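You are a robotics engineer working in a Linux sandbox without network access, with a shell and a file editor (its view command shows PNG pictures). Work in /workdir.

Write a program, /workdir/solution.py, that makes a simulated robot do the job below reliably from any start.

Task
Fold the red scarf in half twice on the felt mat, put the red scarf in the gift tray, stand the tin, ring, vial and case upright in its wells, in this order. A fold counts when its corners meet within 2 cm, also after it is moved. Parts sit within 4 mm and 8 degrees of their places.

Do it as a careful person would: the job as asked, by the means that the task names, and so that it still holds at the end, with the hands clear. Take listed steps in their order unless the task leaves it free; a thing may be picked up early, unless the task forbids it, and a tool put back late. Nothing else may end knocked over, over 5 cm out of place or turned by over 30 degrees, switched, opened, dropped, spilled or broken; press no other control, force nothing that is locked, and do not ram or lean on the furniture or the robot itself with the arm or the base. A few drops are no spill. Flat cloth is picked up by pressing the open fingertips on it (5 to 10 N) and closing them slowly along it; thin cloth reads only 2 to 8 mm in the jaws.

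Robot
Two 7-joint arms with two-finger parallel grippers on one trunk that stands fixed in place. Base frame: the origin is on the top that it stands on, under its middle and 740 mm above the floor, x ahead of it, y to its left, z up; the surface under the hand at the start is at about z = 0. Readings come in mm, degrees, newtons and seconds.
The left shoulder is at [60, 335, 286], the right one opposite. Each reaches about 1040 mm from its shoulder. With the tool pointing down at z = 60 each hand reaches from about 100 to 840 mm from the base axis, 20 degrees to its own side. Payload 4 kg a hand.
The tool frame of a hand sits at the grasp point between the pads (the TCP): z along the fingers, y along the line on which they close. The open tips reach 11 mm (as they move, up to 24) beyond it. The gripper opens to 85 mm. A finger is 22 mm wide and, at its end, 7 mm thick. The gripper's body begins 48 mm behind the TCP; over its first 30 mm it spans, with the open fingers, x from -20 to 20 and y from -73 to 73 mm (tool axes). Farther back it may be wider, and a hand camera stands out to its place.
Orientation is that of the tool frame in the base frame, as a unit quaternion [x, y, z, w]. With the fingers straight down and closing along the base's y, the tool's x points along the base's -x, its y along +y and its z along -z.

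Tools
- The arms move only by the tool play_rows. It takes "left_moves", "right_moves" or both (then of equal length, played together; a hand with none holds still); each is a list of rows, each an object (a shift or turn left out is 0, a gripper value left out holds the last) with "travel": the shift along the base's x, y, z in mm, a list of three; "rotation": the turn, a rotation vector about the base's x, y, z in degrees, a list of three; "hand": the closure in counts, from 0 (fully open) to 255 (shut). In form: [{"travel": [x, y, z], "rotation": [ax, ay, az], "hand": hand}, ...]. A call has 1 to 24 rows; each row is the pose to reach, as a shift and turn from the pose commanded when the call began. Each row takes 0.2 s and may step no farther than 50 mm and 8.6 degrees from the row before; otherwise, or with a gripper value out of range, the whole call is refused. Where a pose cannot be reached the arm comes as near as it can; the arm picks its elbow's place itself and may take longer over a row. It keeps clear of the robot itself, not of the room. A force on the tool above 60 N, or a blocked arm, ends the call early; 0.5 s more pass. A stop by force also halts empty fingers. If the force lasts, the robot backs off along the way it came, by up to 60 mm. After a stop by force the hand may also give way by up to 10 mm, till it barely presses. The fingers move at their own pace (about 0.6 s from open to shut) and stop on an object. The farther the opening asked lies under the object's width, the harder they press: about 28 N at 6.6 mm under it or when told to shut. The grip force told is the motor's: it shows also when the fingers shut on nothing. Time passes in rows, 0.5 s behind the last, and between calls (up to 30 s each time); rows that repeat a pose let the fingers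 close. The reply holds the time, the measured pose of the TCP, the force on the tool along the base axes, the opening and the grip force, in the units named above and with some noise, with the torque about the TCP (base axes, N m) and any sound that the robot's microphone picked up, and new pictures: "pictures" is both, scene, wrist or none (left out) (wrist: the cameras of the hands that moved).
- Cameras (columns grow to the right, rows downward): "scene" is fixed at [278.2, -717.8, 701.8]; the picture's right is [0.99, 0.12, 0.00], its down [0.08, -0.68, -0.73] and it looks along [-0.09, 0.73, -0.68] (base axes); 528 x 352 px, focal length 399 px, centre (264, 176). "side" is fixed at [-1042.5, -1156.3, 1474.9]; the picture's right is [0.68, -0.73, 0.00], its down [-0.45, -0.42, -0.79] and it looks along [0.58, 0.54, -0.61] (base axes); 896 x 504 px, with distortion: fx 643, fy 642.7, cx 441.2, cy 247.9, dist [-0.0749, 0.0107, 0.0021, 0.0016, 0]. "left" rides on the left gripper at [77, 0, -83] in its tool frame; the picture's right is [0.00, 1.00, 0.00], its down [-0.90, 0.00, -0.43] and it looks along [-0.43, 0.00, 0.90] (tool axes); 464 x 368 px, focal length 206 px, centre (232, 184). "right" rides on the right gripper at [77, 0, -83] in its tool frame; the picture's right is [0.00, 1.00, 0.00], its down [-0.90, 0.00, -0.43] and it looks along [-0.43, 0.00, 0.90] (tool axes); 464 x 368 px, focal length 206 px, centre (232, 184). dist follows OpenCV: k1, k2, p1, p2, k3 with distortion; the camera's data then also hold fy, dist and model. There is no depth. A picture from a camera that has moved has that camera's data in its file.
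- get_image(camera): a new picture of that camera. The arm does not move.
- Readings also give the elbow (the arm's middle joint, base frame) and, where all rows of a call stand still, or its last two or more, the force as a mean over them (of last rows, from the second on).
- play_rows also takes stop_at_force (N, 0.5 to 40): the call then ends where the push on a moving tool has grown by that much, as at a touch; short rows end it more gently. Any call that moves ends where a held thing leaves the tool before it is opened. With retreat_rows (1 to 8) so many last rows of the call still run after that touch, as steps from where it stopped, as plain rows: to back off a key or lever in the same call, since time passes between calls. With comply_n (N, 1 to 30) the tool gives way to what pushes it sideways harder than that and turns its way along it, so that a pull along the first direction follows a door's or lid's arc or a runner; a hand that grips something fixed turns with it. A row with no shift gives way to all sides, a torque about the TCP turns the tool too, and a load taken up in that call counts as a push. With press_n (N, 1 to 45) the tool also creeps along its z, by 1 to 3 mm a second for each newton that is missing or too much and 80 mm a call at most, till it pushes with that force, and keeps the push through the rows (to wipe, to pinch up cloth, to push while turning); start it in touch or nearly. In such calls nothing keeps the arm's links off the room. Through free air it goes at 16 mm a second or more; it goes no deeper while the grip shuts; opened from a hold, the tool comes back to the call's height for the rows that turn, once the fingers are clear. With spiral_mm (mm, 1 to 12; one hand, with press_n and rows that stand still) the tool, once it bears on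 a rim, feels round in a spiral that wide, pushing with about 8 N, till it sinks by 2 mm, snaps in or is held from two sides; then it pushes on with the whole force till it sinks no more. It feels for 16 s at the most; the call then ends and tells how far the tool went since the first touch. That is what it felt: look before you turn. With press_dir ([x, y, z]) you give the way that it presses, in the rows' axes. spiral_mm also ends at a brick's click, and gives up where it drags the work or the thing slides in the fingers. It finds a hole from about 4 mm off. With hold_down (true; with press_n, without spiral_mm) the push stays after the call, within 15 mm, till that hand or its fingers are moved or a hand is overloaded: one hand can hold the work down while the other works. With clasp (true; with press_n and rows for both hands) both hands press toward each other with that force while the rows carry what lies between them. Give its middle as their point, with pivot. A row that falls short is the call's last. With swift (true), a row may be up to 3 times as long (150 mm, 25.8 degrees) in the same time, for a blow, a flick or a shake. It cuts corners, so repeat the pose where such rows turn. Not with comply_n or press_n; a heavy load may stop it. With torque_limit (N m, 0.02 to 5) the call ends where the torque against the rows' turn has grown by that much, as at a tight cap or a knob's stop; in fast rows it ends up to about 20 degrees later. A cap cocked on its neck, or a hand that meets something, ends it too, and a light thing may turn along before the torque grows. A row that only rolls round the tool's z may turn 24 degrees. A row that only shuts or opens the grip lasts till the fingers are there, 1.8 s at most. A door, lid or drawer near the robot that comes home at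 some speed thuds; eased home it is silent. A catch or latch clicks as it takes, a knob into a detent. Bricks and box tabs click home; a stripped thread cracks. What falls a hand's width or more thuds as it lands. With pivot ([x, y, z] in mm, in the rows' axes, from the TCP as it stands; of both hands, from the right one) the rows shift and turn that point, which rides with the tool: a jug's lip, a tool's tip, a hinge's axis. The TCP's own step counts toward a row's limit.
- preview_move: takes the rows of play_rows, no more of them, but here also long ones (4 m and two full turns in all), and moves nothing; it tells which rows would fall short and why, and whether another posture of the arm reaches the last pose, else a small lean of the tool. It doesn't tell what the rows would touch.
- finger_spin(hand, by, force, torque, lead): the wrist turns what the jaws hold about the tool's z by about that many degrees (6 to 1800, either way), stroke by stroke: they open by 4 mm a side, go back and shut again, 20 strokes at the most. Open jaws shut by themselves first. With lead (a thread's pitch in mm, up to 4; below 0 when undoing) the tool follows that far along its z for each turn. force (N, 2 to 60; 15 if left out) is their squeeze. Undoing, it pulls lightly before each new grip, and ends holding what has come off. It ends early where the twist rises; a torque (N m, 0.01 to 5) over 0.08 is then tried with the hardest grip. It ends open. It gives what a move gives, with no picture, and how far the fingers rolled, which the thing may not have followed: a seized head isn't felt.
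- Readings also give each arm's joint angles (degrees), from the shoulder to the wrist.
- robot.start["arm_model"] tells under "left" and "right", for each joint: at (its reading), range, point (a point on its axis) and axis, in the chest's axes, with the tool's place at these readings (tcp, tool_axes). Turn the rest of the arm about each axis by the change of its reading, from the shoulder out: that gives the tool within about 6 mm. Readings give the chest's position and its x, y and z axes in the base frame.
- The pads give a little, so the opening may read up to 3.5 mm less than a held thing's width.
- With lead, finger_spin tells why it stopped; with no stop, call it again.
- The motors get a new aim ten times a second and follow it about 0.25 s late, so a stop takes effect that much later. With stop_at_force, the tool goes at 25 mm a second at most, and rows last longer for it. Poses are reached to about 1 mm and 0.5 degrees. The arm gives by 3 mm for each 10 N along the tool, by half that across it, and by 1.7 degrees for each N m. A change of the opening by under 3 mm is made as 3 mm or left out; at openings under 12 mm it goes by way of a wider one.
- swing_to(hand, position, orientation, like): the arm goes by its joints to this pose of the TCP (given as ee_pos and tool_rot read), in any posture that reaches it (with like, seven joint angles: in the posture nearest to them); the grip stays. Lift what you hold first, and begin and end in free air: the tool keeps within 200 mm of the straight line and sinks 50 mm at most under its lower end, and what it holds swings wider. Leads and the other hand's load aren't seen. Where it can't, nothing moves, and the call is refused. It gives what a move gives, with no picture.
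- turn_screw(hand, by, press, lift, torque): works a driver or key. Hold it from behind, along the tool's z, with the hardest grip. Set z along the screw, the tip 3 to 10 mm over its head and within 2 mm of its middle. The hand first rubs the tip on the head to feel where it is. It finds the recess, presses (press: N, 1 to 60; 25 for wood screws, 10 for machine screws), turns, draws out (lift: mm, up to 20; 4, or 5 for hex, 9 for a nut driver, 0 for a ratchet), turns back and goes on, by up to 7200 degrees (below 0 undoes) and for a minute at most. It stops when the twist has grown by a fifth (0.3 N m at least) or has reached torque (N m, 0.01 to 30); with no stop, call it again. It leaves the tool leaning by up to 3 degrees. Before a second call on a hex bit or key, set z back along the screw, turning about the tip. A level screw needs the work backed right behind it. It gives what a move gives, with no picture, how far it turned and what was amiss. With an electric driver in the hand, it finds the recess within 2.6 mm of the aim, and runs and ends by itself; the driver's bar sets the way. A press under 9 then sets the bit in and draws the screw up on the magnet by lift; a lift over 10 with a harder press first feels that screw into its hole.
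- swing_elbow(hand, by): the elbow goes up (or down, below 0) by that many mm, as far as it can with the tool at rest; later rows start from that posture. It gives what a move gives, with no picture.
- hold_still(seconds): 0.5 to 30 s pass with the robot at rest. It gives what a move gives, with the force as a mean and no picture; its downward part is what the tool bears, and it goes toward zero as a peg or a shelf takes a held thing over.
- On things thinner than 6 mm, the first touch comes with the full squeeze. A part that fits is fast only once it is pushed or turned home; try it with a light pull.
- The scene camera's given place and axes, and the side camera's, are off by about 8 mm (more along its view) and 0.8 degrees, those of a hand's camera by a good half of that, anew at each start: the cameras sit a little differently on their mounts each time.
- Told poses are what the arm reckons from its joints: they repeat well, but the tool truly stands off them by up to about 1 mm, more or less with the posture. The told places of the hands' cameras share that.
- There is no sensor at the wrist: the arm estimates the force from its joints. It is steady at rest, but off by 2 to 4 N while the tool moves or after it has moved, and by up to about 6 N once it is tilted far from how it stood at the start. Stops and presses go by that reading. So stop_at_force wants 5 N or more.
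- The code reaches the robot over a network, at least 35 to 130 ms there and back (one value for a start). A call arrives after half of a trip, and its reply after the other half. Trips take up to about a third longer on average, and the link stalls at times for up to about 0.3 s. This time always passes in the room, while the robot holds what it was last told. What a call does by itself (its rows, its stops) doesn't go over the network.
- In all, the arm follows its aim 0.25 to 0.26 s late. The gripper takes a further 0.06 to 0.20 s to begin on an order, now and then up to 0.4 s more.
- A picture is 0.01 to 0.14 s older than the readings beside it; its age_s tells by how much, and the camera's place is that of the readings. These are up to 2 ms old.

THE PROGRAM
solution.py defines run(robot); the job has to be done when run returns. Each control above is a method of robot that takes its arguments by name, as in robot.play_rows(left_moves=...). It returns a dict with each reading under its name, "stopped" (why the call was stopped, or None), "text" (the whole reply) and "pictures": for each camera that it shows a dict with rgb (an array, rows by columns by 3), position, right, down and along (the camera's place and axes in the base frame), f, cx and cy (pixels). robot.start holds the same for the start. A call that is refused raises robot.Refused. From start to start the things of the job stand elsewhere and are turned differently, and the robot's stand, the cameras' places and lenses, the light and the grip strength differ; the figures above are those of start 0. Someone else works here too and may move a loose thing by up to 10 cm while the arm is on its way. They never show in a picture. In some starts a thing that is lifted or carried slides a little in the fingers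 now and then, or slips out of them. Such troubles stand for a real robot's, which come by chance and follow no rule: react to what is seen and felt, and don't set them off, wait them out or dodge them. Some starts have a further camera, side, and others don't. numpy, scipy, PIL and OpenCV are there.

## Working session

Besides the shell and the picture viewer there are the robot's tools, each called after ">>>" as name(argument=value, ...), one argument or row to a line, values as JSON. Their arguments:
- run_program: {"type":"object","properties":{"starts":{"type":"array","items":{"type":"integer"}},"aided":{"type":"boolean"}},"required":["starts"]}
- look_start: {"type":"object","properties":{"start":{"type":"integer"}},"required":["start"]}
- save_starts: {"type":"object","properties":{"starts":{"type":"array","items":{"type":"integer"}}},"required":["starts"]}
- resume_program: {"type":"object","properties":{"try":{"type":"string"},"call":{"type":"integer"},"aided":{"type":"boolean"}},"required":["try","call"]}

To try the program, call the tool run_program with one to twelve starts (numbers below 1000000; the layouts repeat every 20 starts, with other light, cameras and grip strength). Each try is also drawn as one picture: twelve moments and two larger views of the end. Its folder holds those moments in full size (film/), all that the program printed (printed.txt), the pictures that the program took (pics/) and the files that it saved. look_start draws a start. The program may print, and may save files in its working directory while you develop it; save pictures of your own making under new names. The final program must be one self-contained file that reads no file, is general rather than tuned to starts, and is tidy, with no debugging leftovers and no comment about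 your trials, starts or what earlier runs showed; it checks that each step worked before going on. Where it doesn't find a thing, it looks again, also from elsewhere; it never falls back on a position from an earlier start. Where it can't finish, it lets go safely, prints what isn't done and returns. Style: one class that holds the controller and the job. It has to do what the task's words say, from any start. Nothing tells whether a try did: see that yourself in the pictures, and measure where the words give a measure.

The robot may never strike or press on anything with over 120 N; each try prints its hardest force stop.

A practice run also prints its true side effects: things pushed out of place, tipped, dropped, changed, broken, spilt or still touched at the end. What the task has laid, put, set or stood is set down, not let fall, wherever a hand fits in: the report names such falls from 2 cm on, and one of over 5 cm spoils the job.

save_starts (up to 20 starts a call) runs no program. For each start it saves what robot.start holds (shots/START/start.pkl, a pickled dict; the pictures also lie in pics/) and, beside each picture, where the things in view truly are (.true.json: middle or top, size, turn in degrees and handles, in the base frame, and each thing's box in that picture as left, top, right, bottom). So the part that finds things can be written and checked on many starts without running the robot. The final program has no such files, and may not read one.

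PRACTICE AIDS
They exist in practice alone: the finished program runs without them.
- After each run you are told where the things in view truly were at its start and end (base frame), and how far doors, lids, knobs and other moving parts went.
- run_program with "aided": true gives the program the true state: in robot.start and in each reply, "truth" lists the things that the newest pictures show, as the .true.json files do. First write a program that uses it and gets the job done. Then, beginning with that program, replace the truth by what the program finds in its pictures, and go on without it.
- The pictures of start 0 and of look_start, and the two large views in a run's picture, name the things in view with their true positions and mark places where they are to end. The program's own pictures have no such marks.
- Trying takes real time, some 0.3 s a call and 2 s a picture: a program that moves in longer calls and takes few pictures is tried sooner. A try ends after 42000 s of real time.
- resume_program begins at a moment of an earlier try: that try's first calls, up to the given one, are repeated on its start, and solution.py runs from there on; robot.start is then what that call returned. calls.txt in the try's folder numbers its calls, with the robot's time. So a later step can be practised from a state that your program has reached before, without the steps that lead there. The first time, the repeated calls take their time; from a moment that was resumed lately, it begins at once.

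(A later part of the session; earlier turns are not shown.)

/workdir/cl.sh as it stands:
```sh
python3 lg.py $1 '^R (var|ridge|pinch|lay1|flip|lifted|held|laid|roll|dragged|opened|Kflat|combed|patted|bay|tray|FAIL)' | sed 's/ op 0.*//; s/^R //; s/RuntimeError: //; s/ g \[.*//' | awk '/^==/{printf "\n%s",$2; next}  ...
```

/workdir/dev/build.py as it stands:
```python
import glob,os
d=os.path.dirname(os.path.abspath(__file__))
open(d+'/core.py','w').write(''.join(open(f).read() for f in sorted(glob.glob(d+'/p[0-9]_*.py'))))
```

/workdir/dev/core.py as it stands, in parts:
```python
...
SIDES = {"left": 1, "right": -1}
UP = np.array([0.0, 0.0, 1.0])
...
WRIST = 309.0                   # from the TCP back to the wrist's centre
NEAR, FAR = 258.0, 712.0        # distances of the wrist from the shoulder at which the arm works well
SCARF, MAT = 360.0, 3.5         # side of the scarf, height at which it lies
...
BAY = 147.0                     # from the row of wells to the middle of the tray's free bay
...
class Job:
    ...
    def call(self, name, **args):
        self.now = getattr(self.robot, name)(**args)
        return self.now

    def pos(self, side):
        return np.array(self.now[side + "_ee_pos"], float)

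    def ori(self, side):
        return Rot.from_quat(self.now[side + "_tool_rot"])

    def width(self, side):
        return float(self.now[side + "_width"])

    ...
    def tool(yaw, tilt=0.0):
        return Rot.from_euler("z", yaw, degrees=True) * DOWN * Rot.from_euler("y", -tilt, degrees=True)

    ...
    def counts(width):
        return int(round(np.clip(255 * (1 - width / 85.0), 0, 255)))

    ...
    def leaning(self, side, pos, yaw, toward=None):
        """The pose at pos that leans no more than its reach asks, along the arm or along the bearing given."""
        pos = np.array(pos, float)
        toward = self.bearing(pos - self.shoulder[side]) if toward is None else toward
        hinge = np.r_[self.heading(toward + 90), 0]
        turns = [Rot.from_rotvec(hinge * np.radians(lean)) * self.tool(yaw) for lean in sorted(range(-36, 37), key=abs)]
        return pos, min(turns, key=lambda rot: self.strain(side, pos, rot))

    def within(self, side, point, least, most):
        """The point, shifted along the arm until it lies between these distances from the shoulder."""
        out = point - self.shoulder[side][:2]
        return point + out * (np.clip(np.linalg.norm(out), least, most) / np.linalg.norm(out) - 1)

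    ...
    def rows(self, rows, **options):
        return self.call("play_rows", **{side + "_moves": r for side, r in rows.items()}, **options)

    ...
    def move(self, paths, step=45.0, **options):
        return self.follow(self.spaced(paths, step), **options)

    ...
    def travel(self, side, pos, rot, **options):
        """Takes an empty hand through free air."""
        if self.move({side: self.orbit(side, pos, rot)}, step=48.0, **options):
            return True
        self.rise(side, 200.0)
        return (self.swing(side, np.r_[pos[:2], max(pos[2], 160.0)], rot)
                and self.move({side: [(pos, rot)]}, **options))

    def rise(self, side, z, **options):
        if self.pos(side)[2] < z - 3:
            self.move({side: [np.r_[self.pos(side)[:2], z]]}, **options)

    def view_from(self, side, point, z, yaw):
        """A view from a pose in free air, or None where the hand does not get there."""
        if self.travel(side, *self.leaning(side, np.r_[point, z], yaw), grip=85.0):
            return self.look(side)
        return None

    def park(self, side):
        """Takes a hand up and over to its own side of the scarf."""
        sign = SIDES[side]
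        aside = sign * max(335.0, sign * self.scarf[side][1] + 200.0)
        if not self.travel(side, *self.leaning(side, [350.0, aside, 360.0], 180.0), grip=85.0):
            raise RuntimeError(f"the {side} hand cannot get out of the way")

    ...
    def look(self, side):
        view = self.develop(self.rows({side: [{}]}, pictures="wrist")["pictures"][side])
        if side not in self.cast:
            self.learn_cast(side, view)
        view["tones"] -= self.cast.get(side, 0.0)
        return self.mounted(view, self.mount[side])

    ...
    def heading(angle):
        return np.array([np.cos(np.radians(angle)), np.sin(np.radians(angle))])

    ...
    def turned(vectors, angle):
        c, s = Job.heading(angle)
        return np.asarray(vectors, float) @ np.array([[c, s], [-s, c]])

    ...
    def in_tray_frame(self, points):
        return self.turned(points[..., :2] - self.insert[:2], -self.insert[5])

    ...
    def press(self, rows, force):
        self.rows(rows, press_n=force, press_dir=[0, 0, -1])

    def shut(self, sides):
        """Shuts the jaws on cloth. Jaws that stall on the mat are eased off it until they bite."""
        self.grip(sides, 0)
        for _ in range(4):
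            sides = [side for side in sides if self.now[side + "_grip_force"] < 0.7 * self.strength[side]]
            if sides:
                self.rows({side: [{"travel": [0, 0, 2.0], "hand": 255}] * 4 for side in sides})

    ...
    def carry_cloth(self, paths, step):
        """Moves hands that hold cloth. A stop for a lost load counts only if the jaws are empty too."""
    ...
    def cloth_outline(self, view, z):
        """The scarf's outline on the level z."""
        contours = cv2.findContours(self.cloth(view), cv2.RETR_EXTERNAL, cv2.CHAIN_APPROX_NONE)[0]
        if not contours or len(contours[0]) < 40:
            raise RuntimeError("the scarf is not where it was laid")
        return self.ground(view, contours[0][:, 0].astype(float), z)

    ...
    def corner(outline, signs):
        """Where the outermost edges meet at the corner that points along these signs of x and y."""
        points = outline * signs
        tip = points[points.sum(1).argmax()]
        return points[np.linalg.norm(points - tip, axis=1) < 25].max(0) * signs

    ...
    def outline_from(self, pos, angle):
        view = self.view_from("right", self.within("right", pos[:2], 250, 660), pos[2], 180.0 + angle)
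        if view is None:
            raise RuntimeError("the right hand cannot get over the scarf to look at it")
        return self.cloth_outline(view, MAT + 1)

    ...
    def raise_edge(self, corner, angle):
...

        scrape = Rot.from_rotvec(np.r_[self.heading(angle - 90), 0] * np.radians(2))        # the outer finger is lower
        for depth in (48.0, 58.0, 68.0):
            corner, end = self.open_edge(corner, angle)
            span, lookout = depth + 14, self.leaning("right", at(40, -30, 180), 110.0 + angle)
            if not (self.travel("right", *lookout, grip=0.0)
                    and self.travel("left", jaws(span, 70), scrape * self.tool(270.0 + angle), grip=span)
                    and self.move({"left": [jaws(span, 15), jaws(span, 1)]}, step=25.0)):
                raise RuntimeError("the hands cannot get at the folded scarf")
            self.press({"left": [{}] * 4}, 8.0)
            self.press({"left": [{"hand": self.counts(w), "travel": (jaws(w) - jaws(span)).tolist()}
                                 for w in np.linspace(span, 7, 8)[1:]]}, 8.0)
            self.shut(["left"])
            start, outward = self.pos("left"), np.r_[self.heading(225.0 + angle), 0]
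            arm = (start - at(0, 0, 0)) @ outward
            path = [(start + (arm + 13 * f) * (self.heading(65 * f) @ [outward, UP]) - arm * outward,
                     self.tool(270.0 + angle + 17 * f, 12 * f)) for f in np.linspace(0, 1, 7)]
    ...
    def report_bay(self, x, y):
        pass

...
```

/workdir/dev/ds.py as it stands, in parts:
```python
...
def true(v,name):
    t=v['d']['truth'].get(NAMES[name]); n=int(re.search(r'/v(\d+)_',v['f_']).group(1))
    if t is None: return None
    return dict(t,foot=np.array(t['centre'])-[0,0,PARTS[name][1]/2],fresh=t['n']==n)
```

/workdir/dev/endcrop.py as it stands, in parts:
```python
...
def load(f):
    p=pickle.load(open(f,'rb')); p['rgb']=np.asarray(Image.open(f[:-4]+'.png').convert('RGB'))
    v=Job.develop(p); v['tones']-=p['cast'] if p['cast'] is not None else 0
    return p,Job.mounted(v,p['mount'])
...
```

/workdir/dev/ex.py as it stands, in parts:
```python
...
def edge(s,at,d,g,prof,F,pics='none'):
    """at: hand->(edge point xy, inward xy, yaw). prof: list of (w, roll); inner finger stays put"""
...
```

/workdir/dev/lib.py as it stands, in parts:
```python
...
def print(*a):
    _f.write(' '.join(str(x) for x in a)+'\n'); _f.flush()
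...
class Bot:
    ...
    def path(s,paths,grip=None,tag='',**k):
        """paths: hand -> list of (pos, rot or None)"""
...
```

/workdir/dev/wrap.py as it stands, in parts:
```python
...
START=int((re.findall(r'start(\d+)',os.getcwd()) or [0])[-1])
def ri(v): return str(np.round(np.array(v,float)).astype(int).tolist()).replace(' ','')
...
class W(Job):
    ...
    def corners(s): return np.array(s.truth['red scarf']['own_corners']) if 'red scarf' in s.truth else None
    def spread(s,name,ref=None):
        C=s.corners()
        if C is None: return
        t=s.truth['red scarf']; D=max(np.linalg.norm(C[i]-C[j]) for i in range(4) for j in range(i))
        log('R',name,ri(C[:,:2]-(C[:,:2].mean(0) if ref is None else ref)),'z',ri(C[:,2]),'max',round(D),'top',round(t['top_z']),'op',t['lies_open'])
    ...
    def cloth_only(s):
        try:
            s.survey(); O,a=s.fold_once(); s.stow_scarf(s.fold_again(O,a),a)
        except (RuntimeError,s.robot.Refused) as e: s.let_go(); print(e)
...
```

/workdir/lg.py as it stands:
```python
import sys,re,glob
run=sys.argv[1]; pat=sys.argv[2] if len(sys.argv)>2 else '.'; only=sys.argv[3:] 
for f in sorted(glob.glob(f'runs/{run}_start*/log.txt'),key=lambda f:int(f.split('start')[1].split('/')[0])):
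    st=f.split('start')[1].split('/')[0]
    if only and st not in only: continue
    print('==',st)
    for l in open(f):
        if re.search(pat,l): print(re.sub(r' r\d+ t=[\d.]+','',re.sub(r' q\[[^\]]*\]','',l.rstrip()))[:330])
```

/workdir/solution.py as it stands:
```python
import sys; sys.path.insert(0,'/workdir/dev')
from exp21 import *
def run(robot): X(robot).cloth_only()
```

```bash
cd /workdir; sh cl.sh 206 | head -120
```

```text
160 33.3 35.4; l6.1 r4.9 [1.7, 1.7]; [148,160,161,160] d [-12,7] [-1,6];
   flip [-176,-2] [[-1,1],[-5,16],[-5,10],[-1,7]] z [4,3,3,4] max 16 top 24
   lifted 0.00 w2.0 [[-7,11],[-6,13],[-7,6],[-13,12]] z [12,10,13,13] max 8 top 111
   held [[29,12],[24,14],[30,6],[21,10]] max 12 w 2.0 2.0 mid [-20,64,-37]
   laid [[24,10],[16,11],[24,7],[19,10]] max 23 w 2.0 2.0 mid [54,-4,-24]
   combed [[7,-8],[-7,6],[-4,-2],[3,4]] z [30,13,21,24] max 26 top 40
   patted [[0,-6],[-2,3],[0,-1],[2,4]] z [27,4,19,18] max 25 top 40 bay [-89,79,-91,90]
   tray [[-6,-6],[2,2],[0,0],[4,5]] z [10,4,8,8] max 14 top 38
   FAIL the parts do not stay in their wells
162 17.5 18.6; l6.9 r5.7 [1.7, 1.7]; [160,161,161,162] d [-2,4] [0,4];
   flip [-176,-3] [[-1,2],[-1,18],[-1,14],[-9,0]] z [5,3,4,5] max 20 top 28
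   lifted 0.00 w1.9 [[-7,12],[-2,15],[-5,11],[-17,8]] z [17,11,16,20] max 19 top 112
   held [[25,8],[29,10],[29,5],[17,3]] max 13 w 1.9 1.9 mid [-19,61,-38]
   laid [[26,9],[28,11],[29,5],[16,3]] max 15 w 1.9 1.9 mid [49,-6,-22]
   combed [[7,-4],[-4,-2],[-5,-3],[1,9]] z [24,16,23,28] max 17 top 45
   patted [[6,-5],[-1,-2],[-5,-3],[-1,9]] z [29,14,15,21] max 18 top 44 bay [-94,76,-108,78]
   tray [[-1,-3],[4,-3],[0,-5],[-4,10]] z [23,4,5,14] max 20 top 42
163 16.2 16.1; l7.9 r5.8 [1.4, 1.4]; [155,146,150,160] d [-5,4] [-4,4];
   flip [-174,-1] [[0,0],[-7,15],[-4,11],[0,9]] z [5,3,4,4] max 17 top 27
   lifted 0.00 w2.5 [[-3,6],[-14,9],[-13,4],[-9,9]] z [15,17,18,16] max 12 top 115
   held [[28,1],[18,6],[20,1],[22,4]] max 12 w 2.5 2.5 mid [-18,63,-32]
   laid [[27,0],[18,6],[18,1],[22,6]] max 11 w 2.5 2.2 mid [54,0,-25]
   combed [[0,-5],[-4,5],[-1,1],[4,-2]] z [24,9,22,20] max 18 top 43
   patted [[0,-6],[-2,4],[-2,2],[4,-1]] z [16,4,5,6] max 16 top 43 bay [-77,85,-96,86]
   tray [[-3,-5],[0,4],[-1,2],[4,-1]] z [7,5,6,6] max 10 top 43
164 16.7 16.4; l8.5 r2.9 [1.8, 1.8]; [147,161,159,158] d [-11,10] [2,10];
   flip [-171,-2] [[-3,0],[-5,19],[-10,7],[0,11]] z [4,3,4,4] max 19 top 27
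   lifted 0.00 w2.1 [[-5,15],[1,20],[-5,7],[-7,20]] z [18,14,21,16] max 16 top 100
   held [[24,4],[26,3],[23,-9],[24,9]] max 18 w 2.1 2.1 mid [-23,55,-35]
   laid [[20,6],[26,4],[20,-9],[21,8]] max 17 w 2.1 2.4 mid [44,-2,-22]
   combed [[9,0],[-6,-2],[-13,2],[11,0]] z [21,10,22,19] max 24 top 45
   patted [[8,1],[-4,-2],[-14,2],[10,0]] z [19,9,19,17] max 24 top 44 bay [-92,69,-96,84]
   tray [[-4,4],[2,-4],[-8,0],[10,0]] z [13,6,7,6] max 19 top 41
166 16.6 16.8; l2.9 r3.8 [1.5, 1.5]; [159,160,162,165] d [-6,6] [-2,6];
   flip [-173,-1] [[-2,1],[0,16],[1,10],[-1,4]] z [4,3,4,4] max 15 top 27
   lifted 0.02 w2.0 [[-15,0],[-8,12],[-10,4],[-17,0]] z [7,3,5,7] max 16 top 98
   held [[23,4],[30,14],[32,9],[22,3]] max 17 w 2.0 2.0 mid [-15,65,-37]
   laid [[26,5],[29,18],[32,8],[20,3]] max 21 w 2.0 2.0 mid [59,-4,-24]
   combed [[7,-1],[-1,-1],[-3,-3],[-3,5]] z [32,12,21,22] max 22 top 42
   patted [[4,-2],[2,-1],[-2,-3],[-2,6]] z [26,11,16,18] max 15 top 42 bay [-69,93,-89,91]
   tray [[1,-1],[2,0],[-1,-3],[-1,5]] z [17,9,11,13] max 8 top 40
167 24.6 25.8; l5.1 r4.7 [1.7, 1.7]; [160,161,161,163] d [-3,5] [0,5];
   flip [-180,-5] [[2,3],[-5,17],[-6,12],[-5,1]] z [4,3,3,4] max 16 top 27
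   lifted 0.00 w2.1 [[-10,2],[-10,10],[-20,0],[-19,-1]] z [9,9,19,19] max 17 top 123
   held [[32,8],[23,15],[21,5],[22,4]] max 12 w 2.1 2.1 mid [-19,64,-38]
   laid [[32,8],[23,15],[20,6],[21,5]] max 14 w 2.1 2.1 mid [59,-3,-24]
   combed [[2,-8],[4,0],[-4,4],[-4,4]] z [20,15,20,20] max 13 top 40
   patted [[1,-7],[6,0],[-4,4],[-3,4]] z [18,12,16,16] max 12 top 40 bay [-79,85,-95,90]
   tray [[-2,-4],[8,-2],[-2,2],[-4,2]] z [11,6,4,7] max 13 top 38
170 18.1 20.8; l5.7 r5.0 [1.5, 1.5]; [160,161,159,163] d [-3,5] [2,5];
   flip [-173,-3] [[1,2],[0,20],[-2,14],[-7,0]] z [4,3,4,3] max 21 top 28
   lifted 0.00 w2.0 [[-4,11],[2,20],[-5,14],[-12,8]] z [12,9,12,16] max 20 top 108
   held [[29,5],[24,11],[27,6],[23,4]] max 11 w 2.0 2.0 mid [-17,62,-38]
   laid [[27,5],[15,11],[26,8],[22,6]] max 18 w 2.0 2.0 mid [56,-3,-24]
   combed [[10,-10],[-6,6],[-2,0],[-2,4]] z [16,15,22,23] max 22 top 39
   patted [[10,-9],[-5,5],[-2,0],[-2,3]] z [13,9,18,18] max 21 top 39 bay [-76,81,-96,84]
   tray [[6,-4],[-3,5],[-1,-2],[-1,2]] z [9,4,10,10] max 14 top 40
171 19.8 18.5; l3.8 r5.7 [1.5, 1.5]; [159,154,158,161] d [-2,3] [-4,3];
   flip [-172,1] [[1,2],[0,16],[1,12],[-12,-2]] z [3,3,4,3] max 22 top 26
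   lifted 0.00 w2.1 [[-6,7],[-2,14],[-3,10],[-15,4]] z [17,13,16,20] max 18 top 106
   held [[26,0],[20,7],[30,4],[19,-2]] max 13 w 2.1 2.1 mid [-18,62,-33]
   laid [[25,1],[15,7],[29,4],[17,-2]] max 16 w 2.1 2.1 mid [53,-4,-23]
   combed [[8,-7],[-5,7],[0,-4],[-2,5]] z [23,20,26,27] max 19 top 39
   patted [[8,-8],[-4,6],[-1,-4],[-2,6]] z [19,13,19,20] max 19 top 39 bay [-79,86,-97,86]
   tray [[8,-2],[-4,2],[-2,-6],[-2,6]] z [10,4,6,7] max 14 top 39
174 25.1 25.0; l6.1 r6.0 [1.6, 1.6]; [149,147,154,154] d [-5,4] [-7,5];
   flip [-177,-7] [[0,1],[-11,7],[-8,2],[-9,-1]] z [4,3,4,4] max 13 top 29
   lifted 0.00 w2.0 [[-5,9],[-10,5],[-7,1],[-13,6]] z [17,17,21,21] max 9 top 106
   held [[27,3],[18,6],[31,-2],[24,3]] max 19 w 2.0 2.0 mid [-20,60,-35]
   laid [[28,4],[25,6],[28,-3],[23,3]] max 11 w 2.0 2.0 mid [49,-1,-21]
   combed [[10,-6],[-3,2],[-7,-2],[1,4]] z [21,19,29,27] max 19 top 41
   patted [[10,-6],[-2,3],[-8,-2],[0,5]] z [20,15,24,23] max 18 top 41 bay [-88,74,-88,91]
   tray [[13,-3],[-1,1],[-11,-1],[-2,4]] z [6,4,5,7] max 24 top 38
176 25.3 25.0; l5.3 r6.6 [1.5, 1.5]; [160,159,161,159] d [1,3] [-2,3];
   flip [-179,-3] [[2,1],[-3,16],[-2,13],[0,7]] z [4,3,4,4] max 16 top 27
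   lifted 0.05 w2.0 [[-13,3],[-24,-1],[-24,-4],[-22,4]] z [11,20,21,19] max 16 top 113
   held [[33,7],[23,1],[22,-3],[22,5]] max 15 w 2.0 2.0 mid [-16,60,-36]
   laid [[31,8],[22,1],[20,-2],[22,5]] max 15 w 2.0 2.0 mid [52,1,-24]
   combed [[11,-9],[-5,1],[-9,7],[4,0]] z [19,4,4,16] max 30 top 43
   patted [[9,-9],[-5,1],[-9,7],[4,1]] z [18,4,4,14] max 28 top 43 bay [-88,73,-93,91]
   tray [[4,-6],[-1,0],[-6,6],[3,0]] z [9,5,7,6] max 15 top 41
178 20.5 21.5; l6.0 r4.4 [1.7, 1.7]; [159,159,157,162] d [-3,5] [2,6];
   flip [-173,3] [[1,1],[0,23],[-3,17],[0,6]] z [3,3,3,3] max 22 top 26
   lifted 0.00 w2.0 [[-7,6],[-3,20],[-9,13],[-12,7]] z [8,3,7,11] max 18 top 109
   held [[33,10],[30,19],[33,16],[26,8]] max 12 w 2.0 2.0 mid [-17,64,-37]
   laid [[30,8],[29,19],[32,15],[20,10]] max 14 w 2.0 2.0 mid [54,-2,-25]
   combed [[-1,-3],[3,-1],[1,-3],[-3,8]] z [22,14,18,20] max 12 top 37
   patted [[-2,-3],[4,-1],[2,-3],[-3,8]] z [21,13,14,18] max 13 top 36 bay [-83,86,-89,95]
   tray [[-10,3],[8,-3],[5,-4],[-2,4]] z [7,4,4,7] max 19 top 36
179 23.2 27.4; l6.8 r5.7 [1.7, 1.7]; [155,160,160,160] d [-5,5] [0,5];
   flip [-173,1] [[-3,1],[0,20],[-1,15],[-4,7]] z [4,3,4,4] max 19 top 29
   lifted 0.00 w2.0 [[-3,9],[0,19],[-1,13],[-9,11]] z [14,10,12,16] max 13 top 111
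   held [[25,1],[19,10],[26,4],[19,3]] max 13 w 2.0 2.0 mid [-22,60,-37]
   laid [[24,1],[14,8],[27,4],[19,4]] max 14 w 2.0 2.0 mid [50,1,-24]
   combed [[4,-6],[-4,11],[-3,-5],[3,0]] z [27,20,22,22] max 20 top 40
   patted [[3,-5],[-3,10],[-4,-4],[3,0]] z [22,10,10,17] max 20 top 40 bay [-94,69,-95,88]
   tray [[2,-4],[2,10],[-2,-5],[-2,-1]] z [18,4,4,6] max 20 top 40
```

```bash
cd /workdir && python3 - <<'E'
import json,glob
for s in (0,2,4,9):
    fs=glob.glob(f'shots/{s}/pics/*scene*.true.json') or glob.glob(f'shots/{s}/*scene*.true.json')
    if not fs: print(s,'none'); continue
    d=json.load(open(fs[0])); d=d if isinstance(d,list) else d.get('things',d)
    print(s)
    for t in d: print('  ',t['name'],t.get('centre',t.get('top')),t.get('size'),t.get('yaw'))
E
ls runs/211_start*/ | head -40
```

```text
0
   red scarf [400.0, 353.0, 3.0] None None
   felt mat [460.0, 373.0, 3.0] [580.0, 540.0] 90.0
   gift tray [292.0, -37.0, 4.0] [214.0, 212.0] 90.0
   hair pin tin [81.0, -224.0, 13.0] [50.0, 50.0, 25.0] -163.0
   wooden scarf ring [187.0, -309.0, 13.0] [32.0, 32.0, 26.0] 4.0
   glitter vial [101.0, -143.0, 21.0] [23.0, 23.0, 42.0] -26.0
   brooch case [392.0, -306.0, 15.0] [44.0, 44.0, 29.0] -133.0
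   small wicker basket [504.0, -78.0, 20.0] [320.0, 170.0, 40.0] -91.0
   gift tray [292.0, -77.0, 15.0] [300.0, 218.0, 30.0] -90.0
   bare hair stick [232.0, -446.0, 22.0] [13.0, 13.0, 179.0] -90.0
2
   red scarf [400.0, 153.0, 3.0] None None
   felt mat [460.0, 173.0, 3.0] [580.0, 540.0] 90.0
   gift tray [292.0, -237.0, 4.0] [214.0, 212.0] 90.0
   hair pin tin [545.0, -533.0, 13.0] [50.0, 50.0, 25.0] -57.0
   wooden scarf ring [162.0, -542.0, 13.0] [32.0, 32.0, 26.0] -142.0
   glitter vial [370.0, -502.0, 21.0] [23.0, 23.0, 42.0] 82.0
   brooch case [302.0, -531.0, 15.0] [44.0, 44.0, 29.0] -171.0
   gift tray [292.0, -277.0, 15.0] [300.0, 218.0, 30.0] -90.0
   small wicker basket [531.0, -291.0, 20.0] [320.0, 170.0, 40.0] -88.0
   bare hair stick [232.0, -646.0, 22.0] [13.0, 13.0, 179.0] -90.0
   bare hair stick [232.0, -684.0, 22.0] [13.0, 13.0, 179.0] -90.0
   stick rest [210.0, -685.0, 11.0] [115.0, 85.0, 22.0] -90.0
   bare hair stick [232.0, -722.0, 22.0] [13.0, 13.0, 179.0] -90.0
   hair stick pattern card [619.0, -845.0, 133.0] [420.0, 193.0, 265.0] -90.0
4
   red scarf [400.0, 53.0, 3.0] None None
   felt mat [460.0, 73.0, 3.0] [580.0, 540.0] 90.0
   gift tray [292.0, -337.0, 4.0] [214.0, 212.0] 90.0
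   hair pin tin [566.0, -609.0, 13.0] [50.0, 50.0, 25.0] 148.0
   wooden scarf ring [144.0, -638.0, 13.0] [32.0, 32.0, 26.0] 179.0
   glitter vial [202.0, -559.0, 21.0] [23.0, 23.0, 42.0] -104.0
   brooch case [487.0, -625.0, 15.0] [44.0, 44.0, 29.0] 161.0
   bare hair stick [232.0, -784.0, 22.0] [13.0, 13.0, 179.0] -90.0
   bare hair stick [232.0, -746.0, 22.0] [13.0, 13.0, 179.0] -90.0
   bare hair stick [232.0, -822.0, 22.0] [13.0, 13.0, 179.0] -90.0
   stick rest [210.0, -785.0, 11.0] [115.0, 85.0, 22.0] -90.0
   pearl bead [210.0, -930.0, 11.0] [18.0, 18.0, 13.0] -90.0
   pearl bead [260.0, -930.0, 11.0] [18.0, 18.0, 13.0] -90.0
   spacer bead [160.0, -930.0, 8.0] [17.0, 17.0, 8.0] -90.0
   bead tray [210.0, -1030.0, 5.0] [260.0, 160.0, 9.0] -90.0
   small wicker basket [498.0, -390.0, 20.0] [320.0, 170.0, 40.0] -91.0
9
   red scarf [350.0, -97.0, 3.0] None None
   felt mat [410.0, -77.0, 3.0] [580.0, 540.0] 90.0
   gift tray [242.0, -487.0, 4.0] [214.0, 212.0] 90.0
   hair pin tin [11.0, -748.0, 13.0] [50.0, 50.0, 25.0] 102.0
   wooden scarf ring [230.0, -786.0, 13.0] [32.0, 32.0, 26.0] 177.0
   glitter vial [86.0, -677.0, 21.0] [23.0, 23.0, 42.0] -39.0
   brooch case [464.0, -746.0, 15.0] [44.0, 44.0, 29.0] -91.0
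   bare hair stick [182.0, -896.0, 22.0] [13.0, 13.0, 179.0] -90.0
   bare hair stick [182.0, -934.0, 22.0] [13.0, 13.0, 179.0] -90.0
   stick rest [160.0, -935.0, 11.0] [115.0, 85.0, 22.0] -90.0
   bare hair stick [182.0, -972.0, 22.0] [13.0, 13.0, 179.0] -90.0
   gift tray [242.0, -527.0, 15.0] [300.0, 218.0, 30.0] -90.0
   pearl bead [210.0, -1080.0, 11.0] [18.0, 18.0, 13.0] -90.0
   pearl bead [160.0, -1080.0, 11.0] [18.0, 18.0, 13.0] -90.0
   spacer bead [110.0, -1080.0, 8.0] [17.0, 17.0, 8.0] -90.0
runs/211_start200/:
calls.txt
film
film.png
log.txt
pics
printed.txt
solution.py
v007_survey_left.pkl
v007_survey_left.png
v008_survey_right.pkl
v008_survey_right.png
v011_study_scarf_left.pkl
v011_study_scarf_left.png
v013_study_scarf_left.pkl
v013_study_scarf_left.png
v015_study_scarf_left.pkl
v015_study_scarf_left.png
v017_study_scarf_left.pkl
v017_study_scarf_left.png
v020_study_scarf_right.pkl
v020_study_scarf_right.png
v022_study_scarf_right.pkl
v022_study_scarf_right.png
v024_study_scarf_right.pkl
v024_study_scarf_right.png
v026_study_scarf_right.pkl
v026_study_scarf_right.png
v034_ridge_left.pkl
v034_ridge_left.png
v035_ridge_right.pkl
v035_ridge_right.png
v044_outline_from_right.pkl
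v044_outline_from_right.png
v055_outline_from_right.pkl
v055_outline_from_right.png
v063_raise_edge_right.pkl
v063_raise_edge_right.png
v074_release_right.pkl
v074_release_right.png
```

```bash
cd /workdir && cat runs/200_start*/solution.py | head -30; grep -l PX dev/*.py; for r in 200 204 205; do echo RUN $r; python3 lg.py $r '^R (lay1|flip)' | sed 's/ op 0.*//; s/^R //' | awk '/^==/{printf "\n%s",$2; next} {printf " | %s",$0}' | sed 's/z \[[^]]*\]//'; echo; done
```

```text
import sys; sys.path.insert(0,'/workdir/dev')
from wrap import *
def run(robot): W(robot).cloth_only()
import sys; sys.path.insert(0,'/workdir/dev')
from wrap import *
def run(robot): W(robot).cloth_only()
import sys; sys.path.insert(0,'/workdir/dev')
from wrap import *
def run(robot): W(robot).cloth_only()
import sys; sys.path.insert(0,'/workdir/dev')
from wrap import *
def run(robot): W(robot).cloth_only()
import sys; sys.path.insert(0,'/workdir/dev')
from wrap import *
def run(robot): W(robot).cloth_only()
import sys; sys.path.insert(0,'/workdir/dev')
from wrap import *
def run(robot): W(robot).cloth_only()
import sys; sys.path.insert(0,'/workdir/dev')
from wrap import *
def run(robot): W(robot).cloth_only()
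import sys; sys.path.insert(0,'/workdir/dev')
from wrap import *
def run(robot): W(robot).cloth_only()
import sys; sys.path.insert(0,'/workdir/dev')
from wrap import *
def run(robot): W(robot).cloth_only()
import sys; sys.path.insert(0,'/workdir/dev')
from wrap import *
def run(robot): W(robot).cloth_only()
RUN 200

85 | lay1 [148,157,158,157] d [-9,7] [-1,6] | flip [-172,4] [[-7,0],[-2,22],[0,15],[-6,10]]  max 23 top 25 | flip [-135,2] [[-3,0],[-3,26],[0,20],[-11,9]] z [3,3,3,4] max 26 top 31
100 | lay1 [160,159,159,157] d [3,3] [0,3] | flip [-177,-7] [[0,5],[-3,11],[-3,8],[-13,-1]]  max 16 top 30
102 | lay1 [146,160,163,151] d [-5,4] [-3,4] | flip [-177,-7] [[0,4],[-5,14],[-3,11],[-3,6]]  max 11 top 28
104 | lay1 [163,159,164,160] d [3,0] [-5,-1] | flip [-174,-3] [[0,3],[-10,11],[-6,10],[-11,0]]  max 13 top 26
106 | lay1 [150,163,159,159] d [-9,9] [4,9] | flip [-173,1] [[1,1],[2,18],[-2,9],[-2,9]]  max 17 top 25
108 | lay1 [156,156,159,159] d [-3,4] [-3,4] | flip [-171,2] [[-2,1],[-1,23],[1,19],[0,12]]  max 22 top 27
109 | lay1 [160,158,161,160] d [0,4] [-3,4] | flip [-172,-4] [[3,0],[1,15],[3,12],[-6,0]]  max 17 top 25
111 | lay1 [145,160,160,154] d [-9,7] [0,7] | flip [-170,-7] [[0,2],[-1,11],[-4,2],[-2,8]]  max 10 top 27
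113 | lay1 [162,157,162,160] d [2,2] [-5,2] | flip [-167,3] [[0,13],[-3,25],[0,23],[-19,-1]]  max 31 top 31
115 | lay1 [150,161,157,159] d [-9,9] [4,9] | flip [-173,-1] [[-1,2],[1,21],[-2,11],[-5,6]]  max 19 top 23
116 | lay1 [160,157,159,158] d [2,2] [-2,1] | flip [-170,-6] [[-1,2],[-2,12],[1,10],[-7,39]]  max 37 top 32
119 | lay1 [160,157,159,160] d [0,3] [-2,3] | flip [-168,3] [[-1,5],[-4,19],[-3,16],[-15,0]]  max 22 top 26
RUN 204

120 | lay1 [160,158,160,159] d [1,1] [-2,2] | flip [-173,-1] [[1,1],[0,13],[2,11],[0,5]]  max 12 top 28
122 | lay1 [161,152,158,162] d [-1,1] [-6,1] | flip [-170,1] [[-2,2],[-1,14],[1,11],[-3,7]]  max 12 top 29
123 | lay1 [160,143,153,162] d [-2,1] [-10,2] | flip [-167,2] [[0,1],[-7,9],[0,7],[-1,7]]  max 12 top 26
124 | lay1 [149,152,156,155] d [-6,6] [-4,6] | flip [-178,-2] [[-1,2],[-8,6],[-8,0],[-5,6]]  max 8 top 28
126 | lay1 [161,159,161,163] d [-2,3] [-2,3] | flip [-176,-2] [[-4,1],[-2,10],[0,7],[-5,3]]  max 9 top 27
127 | lay1 [149,159,156,156] d [-7,8] [3,8] | flip [-176,-1] [[1,4],[-5,5],[-7,-3],[-5,11]]  max 14 top 28
129 | lay1 [158,160,159,161] d [-3,5] [1,5] | flip [-176,-2] [[1,0],[-2,10],[-3,5],[-5,0]]  max 10 top 27
132 | lay1 [159,148,159,162] d [-3,1] [-11,1] | flip [-176,-1] [[0,1],[-7,11],[0,10],[-1,3]]  max 12 top 35
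133 | lay1 [161,159,159,160] d [1,0] [0,4] | flip [-173,-3] [[-1,17],[2,9],[2,4],[-10,0]]  max 20 top 30
136 | lay1 [161,159,161,163] d [-2,4] [-2,4] | flip [-172,-3] [[0,2],[0,13],[1,9],[-3,5]]  max 11 top 27
138 | lay1 [160,161,162,161] d [-1,3] [-1,3] | flip [-176,-1] [[-1,1],[1,9],[1,5],[-4,3]]  max 8 top 25
139 | lay1 [158,148,160,159] d [-1,-1] [-12,0] | flip [-180,5] [[-1,1],[-10,9],[-5,6],[-3,1]]  max 13 top 39
RUN 205

140 | lay1 [151,163,160,161] d [-10,8] [3,6] | flip [-173,0] [[1,0],[3,13],[0,6],[-2,3]]  max 13 top 25
141 | lay1 [147,143,157,161] d [-14,5] [-14,5] | flip [-180,-2] [[-1,-1],[-16,7],[-7,1],[1,3]]  max 17 top 39
143 | lay1 [161,149,156,162] d [-1,2] [-7,2] | flip [-173,-1] [[1,1],[-8,13],[-3,11],[-3,2]]  max 15 top 26
144 | lay1 [160,161,162,162] d [-2,3] [-1,3] | flip [-174,1] [[-5,1],[1,20],[1,16],[-12,7]]  max 20 top 29
145 | lay1 [155,148,157,159] d [-4,2] [-9,2] | flip [-173,-2] [[1,3],[-10,14],[-2,10],[-8,-1]]  max 16 top 27
146 | lay1 [159,153,157,162] d [-3,2] [-4,2] | flip [-169,2] [[-3,-1],[-2,16],[0,14],[-6,1]]  max 17 top 30
149 | lay1 [159,161,161,162] d [-3,5] [0,5] | flip [-175,-1] [[-3,2],[1,19],[0,14],[-9,4]]  max 18 top 24
152 | lay1 [157,161,160,161] d [-4,5] [1,5] | flip [-172,0] [[-1,0],[0,16],[-1,10],[-3,5]]  max 16 top 26
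153 | lay1 [149,149,160,162] d [-13,4] [-11,5] | flip [-184,-2] [[-4,1],[-14,11],[-8,4],[1,0]]  max 19 top 36
155 | lay1 [147,162,159,155] d [-8,6] [3,7] | flip [-174,0] [[-3,1],[-1,20],[-4,13],[-2,13]]  max 19 top 27 | flip [-155,-5] [[0,2],[-6,18],[-9,10],[-27,4]] z [3,3,3,4] max 27 top 31
157 | lay1 [159,145,154,162] d [-3,1] [-9,5] | flip [-172,0] [[-2,0],[-7,11],[-1,4],[-1,6]]  max 12 top 27
158 | lay1 [158,160,159,161] d [-3,4] [1,5] | flip [-174,-6] [[0,0],[-2,10],[-3,5],[-5,6]]  max 12 top 26
```

```bash
cd /workdir && cat > dev/exp22.py <<'E'
"""crease-edge transfer"""
from wrap import *
import core
LAYS=(((135,185,0),(110,155,0),(70,125,-5),(25,90,-10),(-15,50,-12),(-55,13,-10)),
      ((92,185,0),(88,140,0),(45,118,-5),(0,85,-10),(-35,45,-12),(-55,13,-10)))
class X(W):
    def flip_shift(s,far,near):
        return np.add(super().flip_shift(far,near),(0,11))
    def tips(s,side): return s.pos(side)+s.tip(0)*s.ori(side).apply(UP)
    def crease_ends(s,corner,angle):
        s.rise('left',130.)
        s.travel('left',*s.leaning('left',np.r_[corner+s.turned([-130,330],angle),200.],90.+angle))
        outline=s.turned(s.outline_from(np.r_[corner+s.turned([-110,70],angle),160.],angle),-angle)
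        x,y=outline.T; edge=y[x<x.min()+55]
        ends={}
        for side,at in (('right',edge.min()+17),('left',edge.max()-32)):
            ends[side]=s.turned([x[np.abs(y-at)<20].min()+3,at],angle)
        s.c=s.turned(s.corner(outline,(1,-1)),angle)
        s.spread('flip '+ri(ends['right']-s.c)+ri(ends['left']-s.c),s.c)
        return ends
    def gather(s,side,end,angle,depth=48.):
        def jaws(width,above=0.):
            return np.r_[end+s.turned([depth-width/2,0],angle),MAT+2.5+above+s.tip(width)]
        scrape=Rot.from_rotvec(np.r_[s.heading(angle-90),0]*np.radians(2)); span=depth+14
        if not (s.travel(side,jaws(span,70),scrape*s.tool(90.+angle),grip=span) and s.move({side:[jaws(span,20),jaws(span,1)]},step=20.)):
            raise RuntimeError('the hands cannot get at the folded scarf')
        s.press({side:[{}]*4},8.)
        s.press({side:[{'hand':s.counts(w),'travel':(jaws(w)-jaws(span)).tolist()} for w in np.linspace(span,7,8)[1:]]},8.)
        s.shut([side])
    def abreast(s, middle, z, bearing, half, roll):
        along, across = np.r_[s.heading(bearing), 0], np.r_[s.heading(bearing - 90), 0]
        poses = {}
        for side, least, most in (("left", 14, 41), ("right", 10, 33)):
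            tip = np.r_[middle, z] + SIDES[side] * half * along
            tilts, rolls = np.radians(np.mgrid[least:most, -40:41].reshape(2, -1, 1))
            wrists = tip + (WRIST + s.tip(0)) * (SIDES[side] * np.sin(tilts) * along + np.cos(tilts) * (np.sin(rolls) * across + np.cos(rolls) * UP))
            reach = np.linalg.norm(wrists - s.shoulder[side], axis=1)
            room = np.min([np.linalg.norm((wrists - post)[:, :2], axis=1) for post in (s.chest, *s.shoulder.values())], 0)
            cramp = np.max([NEAR - reach, reach - FAR, 200 - room, 0 * reach], 0)
            best = np.argmin(cramp + ((rolls - np.radians(roll)) ** 2 + tilts ** 2)[:, 0] * 30)
            rot = (Rot.from_rotvec(along * rolls[best]) * Rot.from_rotvec(-SIDES[side] * across * tilts[best]) * s.tool(bearing))
            poses[side] = tip - s.tip(0) * rot.apply(UP), rot
        return poses
    def stow(s,corner,angle):
        def carry(stations,step):
            poses=[s.abreast(m,z,b,half,roll) for m,z,b,roll in stations]
            s.carry_cloth({side:[p[side] for p in poses] for side in SIDES},step)
        LAY=LAYS[START%2]
        ends=s.crease_ends(corner,angle)
        s.gather('right',ends['right'],angle)
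        tip=s.tips('right')+6*UP; rot=s.tool(90.+angle,28.)
        s.move({'right':[(tip-s.tip(0)*s.tool(90.+angle,t).apply(UP),s.tool(90.+angle,t)) for t in (7,14,21,28)]})
        s.spread(f'lifted K w{s.width("right")}',s.c)
        s.gather('left',ends['left'],angle)
        s.spread(f'lifted O w{s.width("left")}',s.c)
        left,right=(s.tips(h) for h in SIDES)
        half,bearing=np.linalg.norm((left-right)[:2])/2+1,s.bearing(left-right)%360
        start=(left+right)[:2]/2; ahead=s.heading(angle)
        carry([(start+10*ahead,60,bearing,0)],20.); s.look('left')
        carry([(start+25*ahead,120,bearing,0),(start+30*ahead,185,bearing,0)],25.)
        start=start+30*ahead
        ahead,square=s.heading(s.insert[5]),90.+s.insert[5]
        bay=s.insert[:2]+s.turned([0,BAY-5],s.insert[5])
        way=bay+LAY[0][0]*ahead-start
        carry([(start+way*f,185,bearing+(square-bearing)*f,0) for f in np.linspace(0,1,9)[1:]],30.)
        s.rows({side:[{}]*4 for side in SIDES})
        s.spread(f'held w{s.width("left")},{s.width("right")}'); s.call('get_image',camera='scene')
        carry([(bay+run*ahead,z,square,roll) for run,z,roll in LAY[1:]],18.)
        s.spread('laid '+'AB'[START%2]+ri(s.corners()[:,:2].mean(0)-bay))
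        st={h:s.pos(h) for h in SIDES}
        s.rows({h:[{'hand':s.counts(w),'travel':[*(-ahead*w/2),0]} for w in (12,22,32)] for h in SIDES})
        s.move({h:[s.pos(h)+np.r_[-ahead*x,z] for x,z in ((0,25),(-5,70))] for h in SIDES},step=12.)
        s.rise('left',150.); s.park('left')
        view=s.view_from('right',s.within('right',bay,260,640),220.,180.)
        s.report_bay(*s.in_tray_frame(s.cloth_outline(view,10.)).T)
    def stow_scarf(s,*a):
        try: s.stow(*a)
        finally: s.spread('tray')
E
cat > solution.py <<'E'
import sys; sys.path.insert(0,'/workdir/dev')
from exp22 import *
def run(robot): X(robot).cloth_only()
E
python3 dev/build.py; python3 -c "import solution"; grep -n "def look" -A14 dev/p2_vision.py
```

```text
20:    def look(self, side):
21-        view = self.develop(self.rows({side: [{}]}, pictures="wrist")["pictures"][side])
22-        if side not in self.cast:
23-            self.learn_cast(side, view)
24-        view["tones"] -= self.cast.get(side, 0.0)
25-        return self.mounted(view, self.mount[side])
26-
27-    def learn_cast(self, side, view):
28-        """Takes the colour cast of a camera and the light from the felt round the scarf, once that shows."""
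29-        scarf = self.cloth(view)
30-        felt = cv2.dilate(scarf, np.ones((25, 25), np.uint8)) > cv2.dilate(scarf, np.ones((9, 9), np.uint8))
31-        if scarf.sum() > 3000:
32-            self.cast[side] = (np.median(view["tones"][felt], 0) - FELT) * (RED + BLUE)
33-
34-    @staticmethod
```

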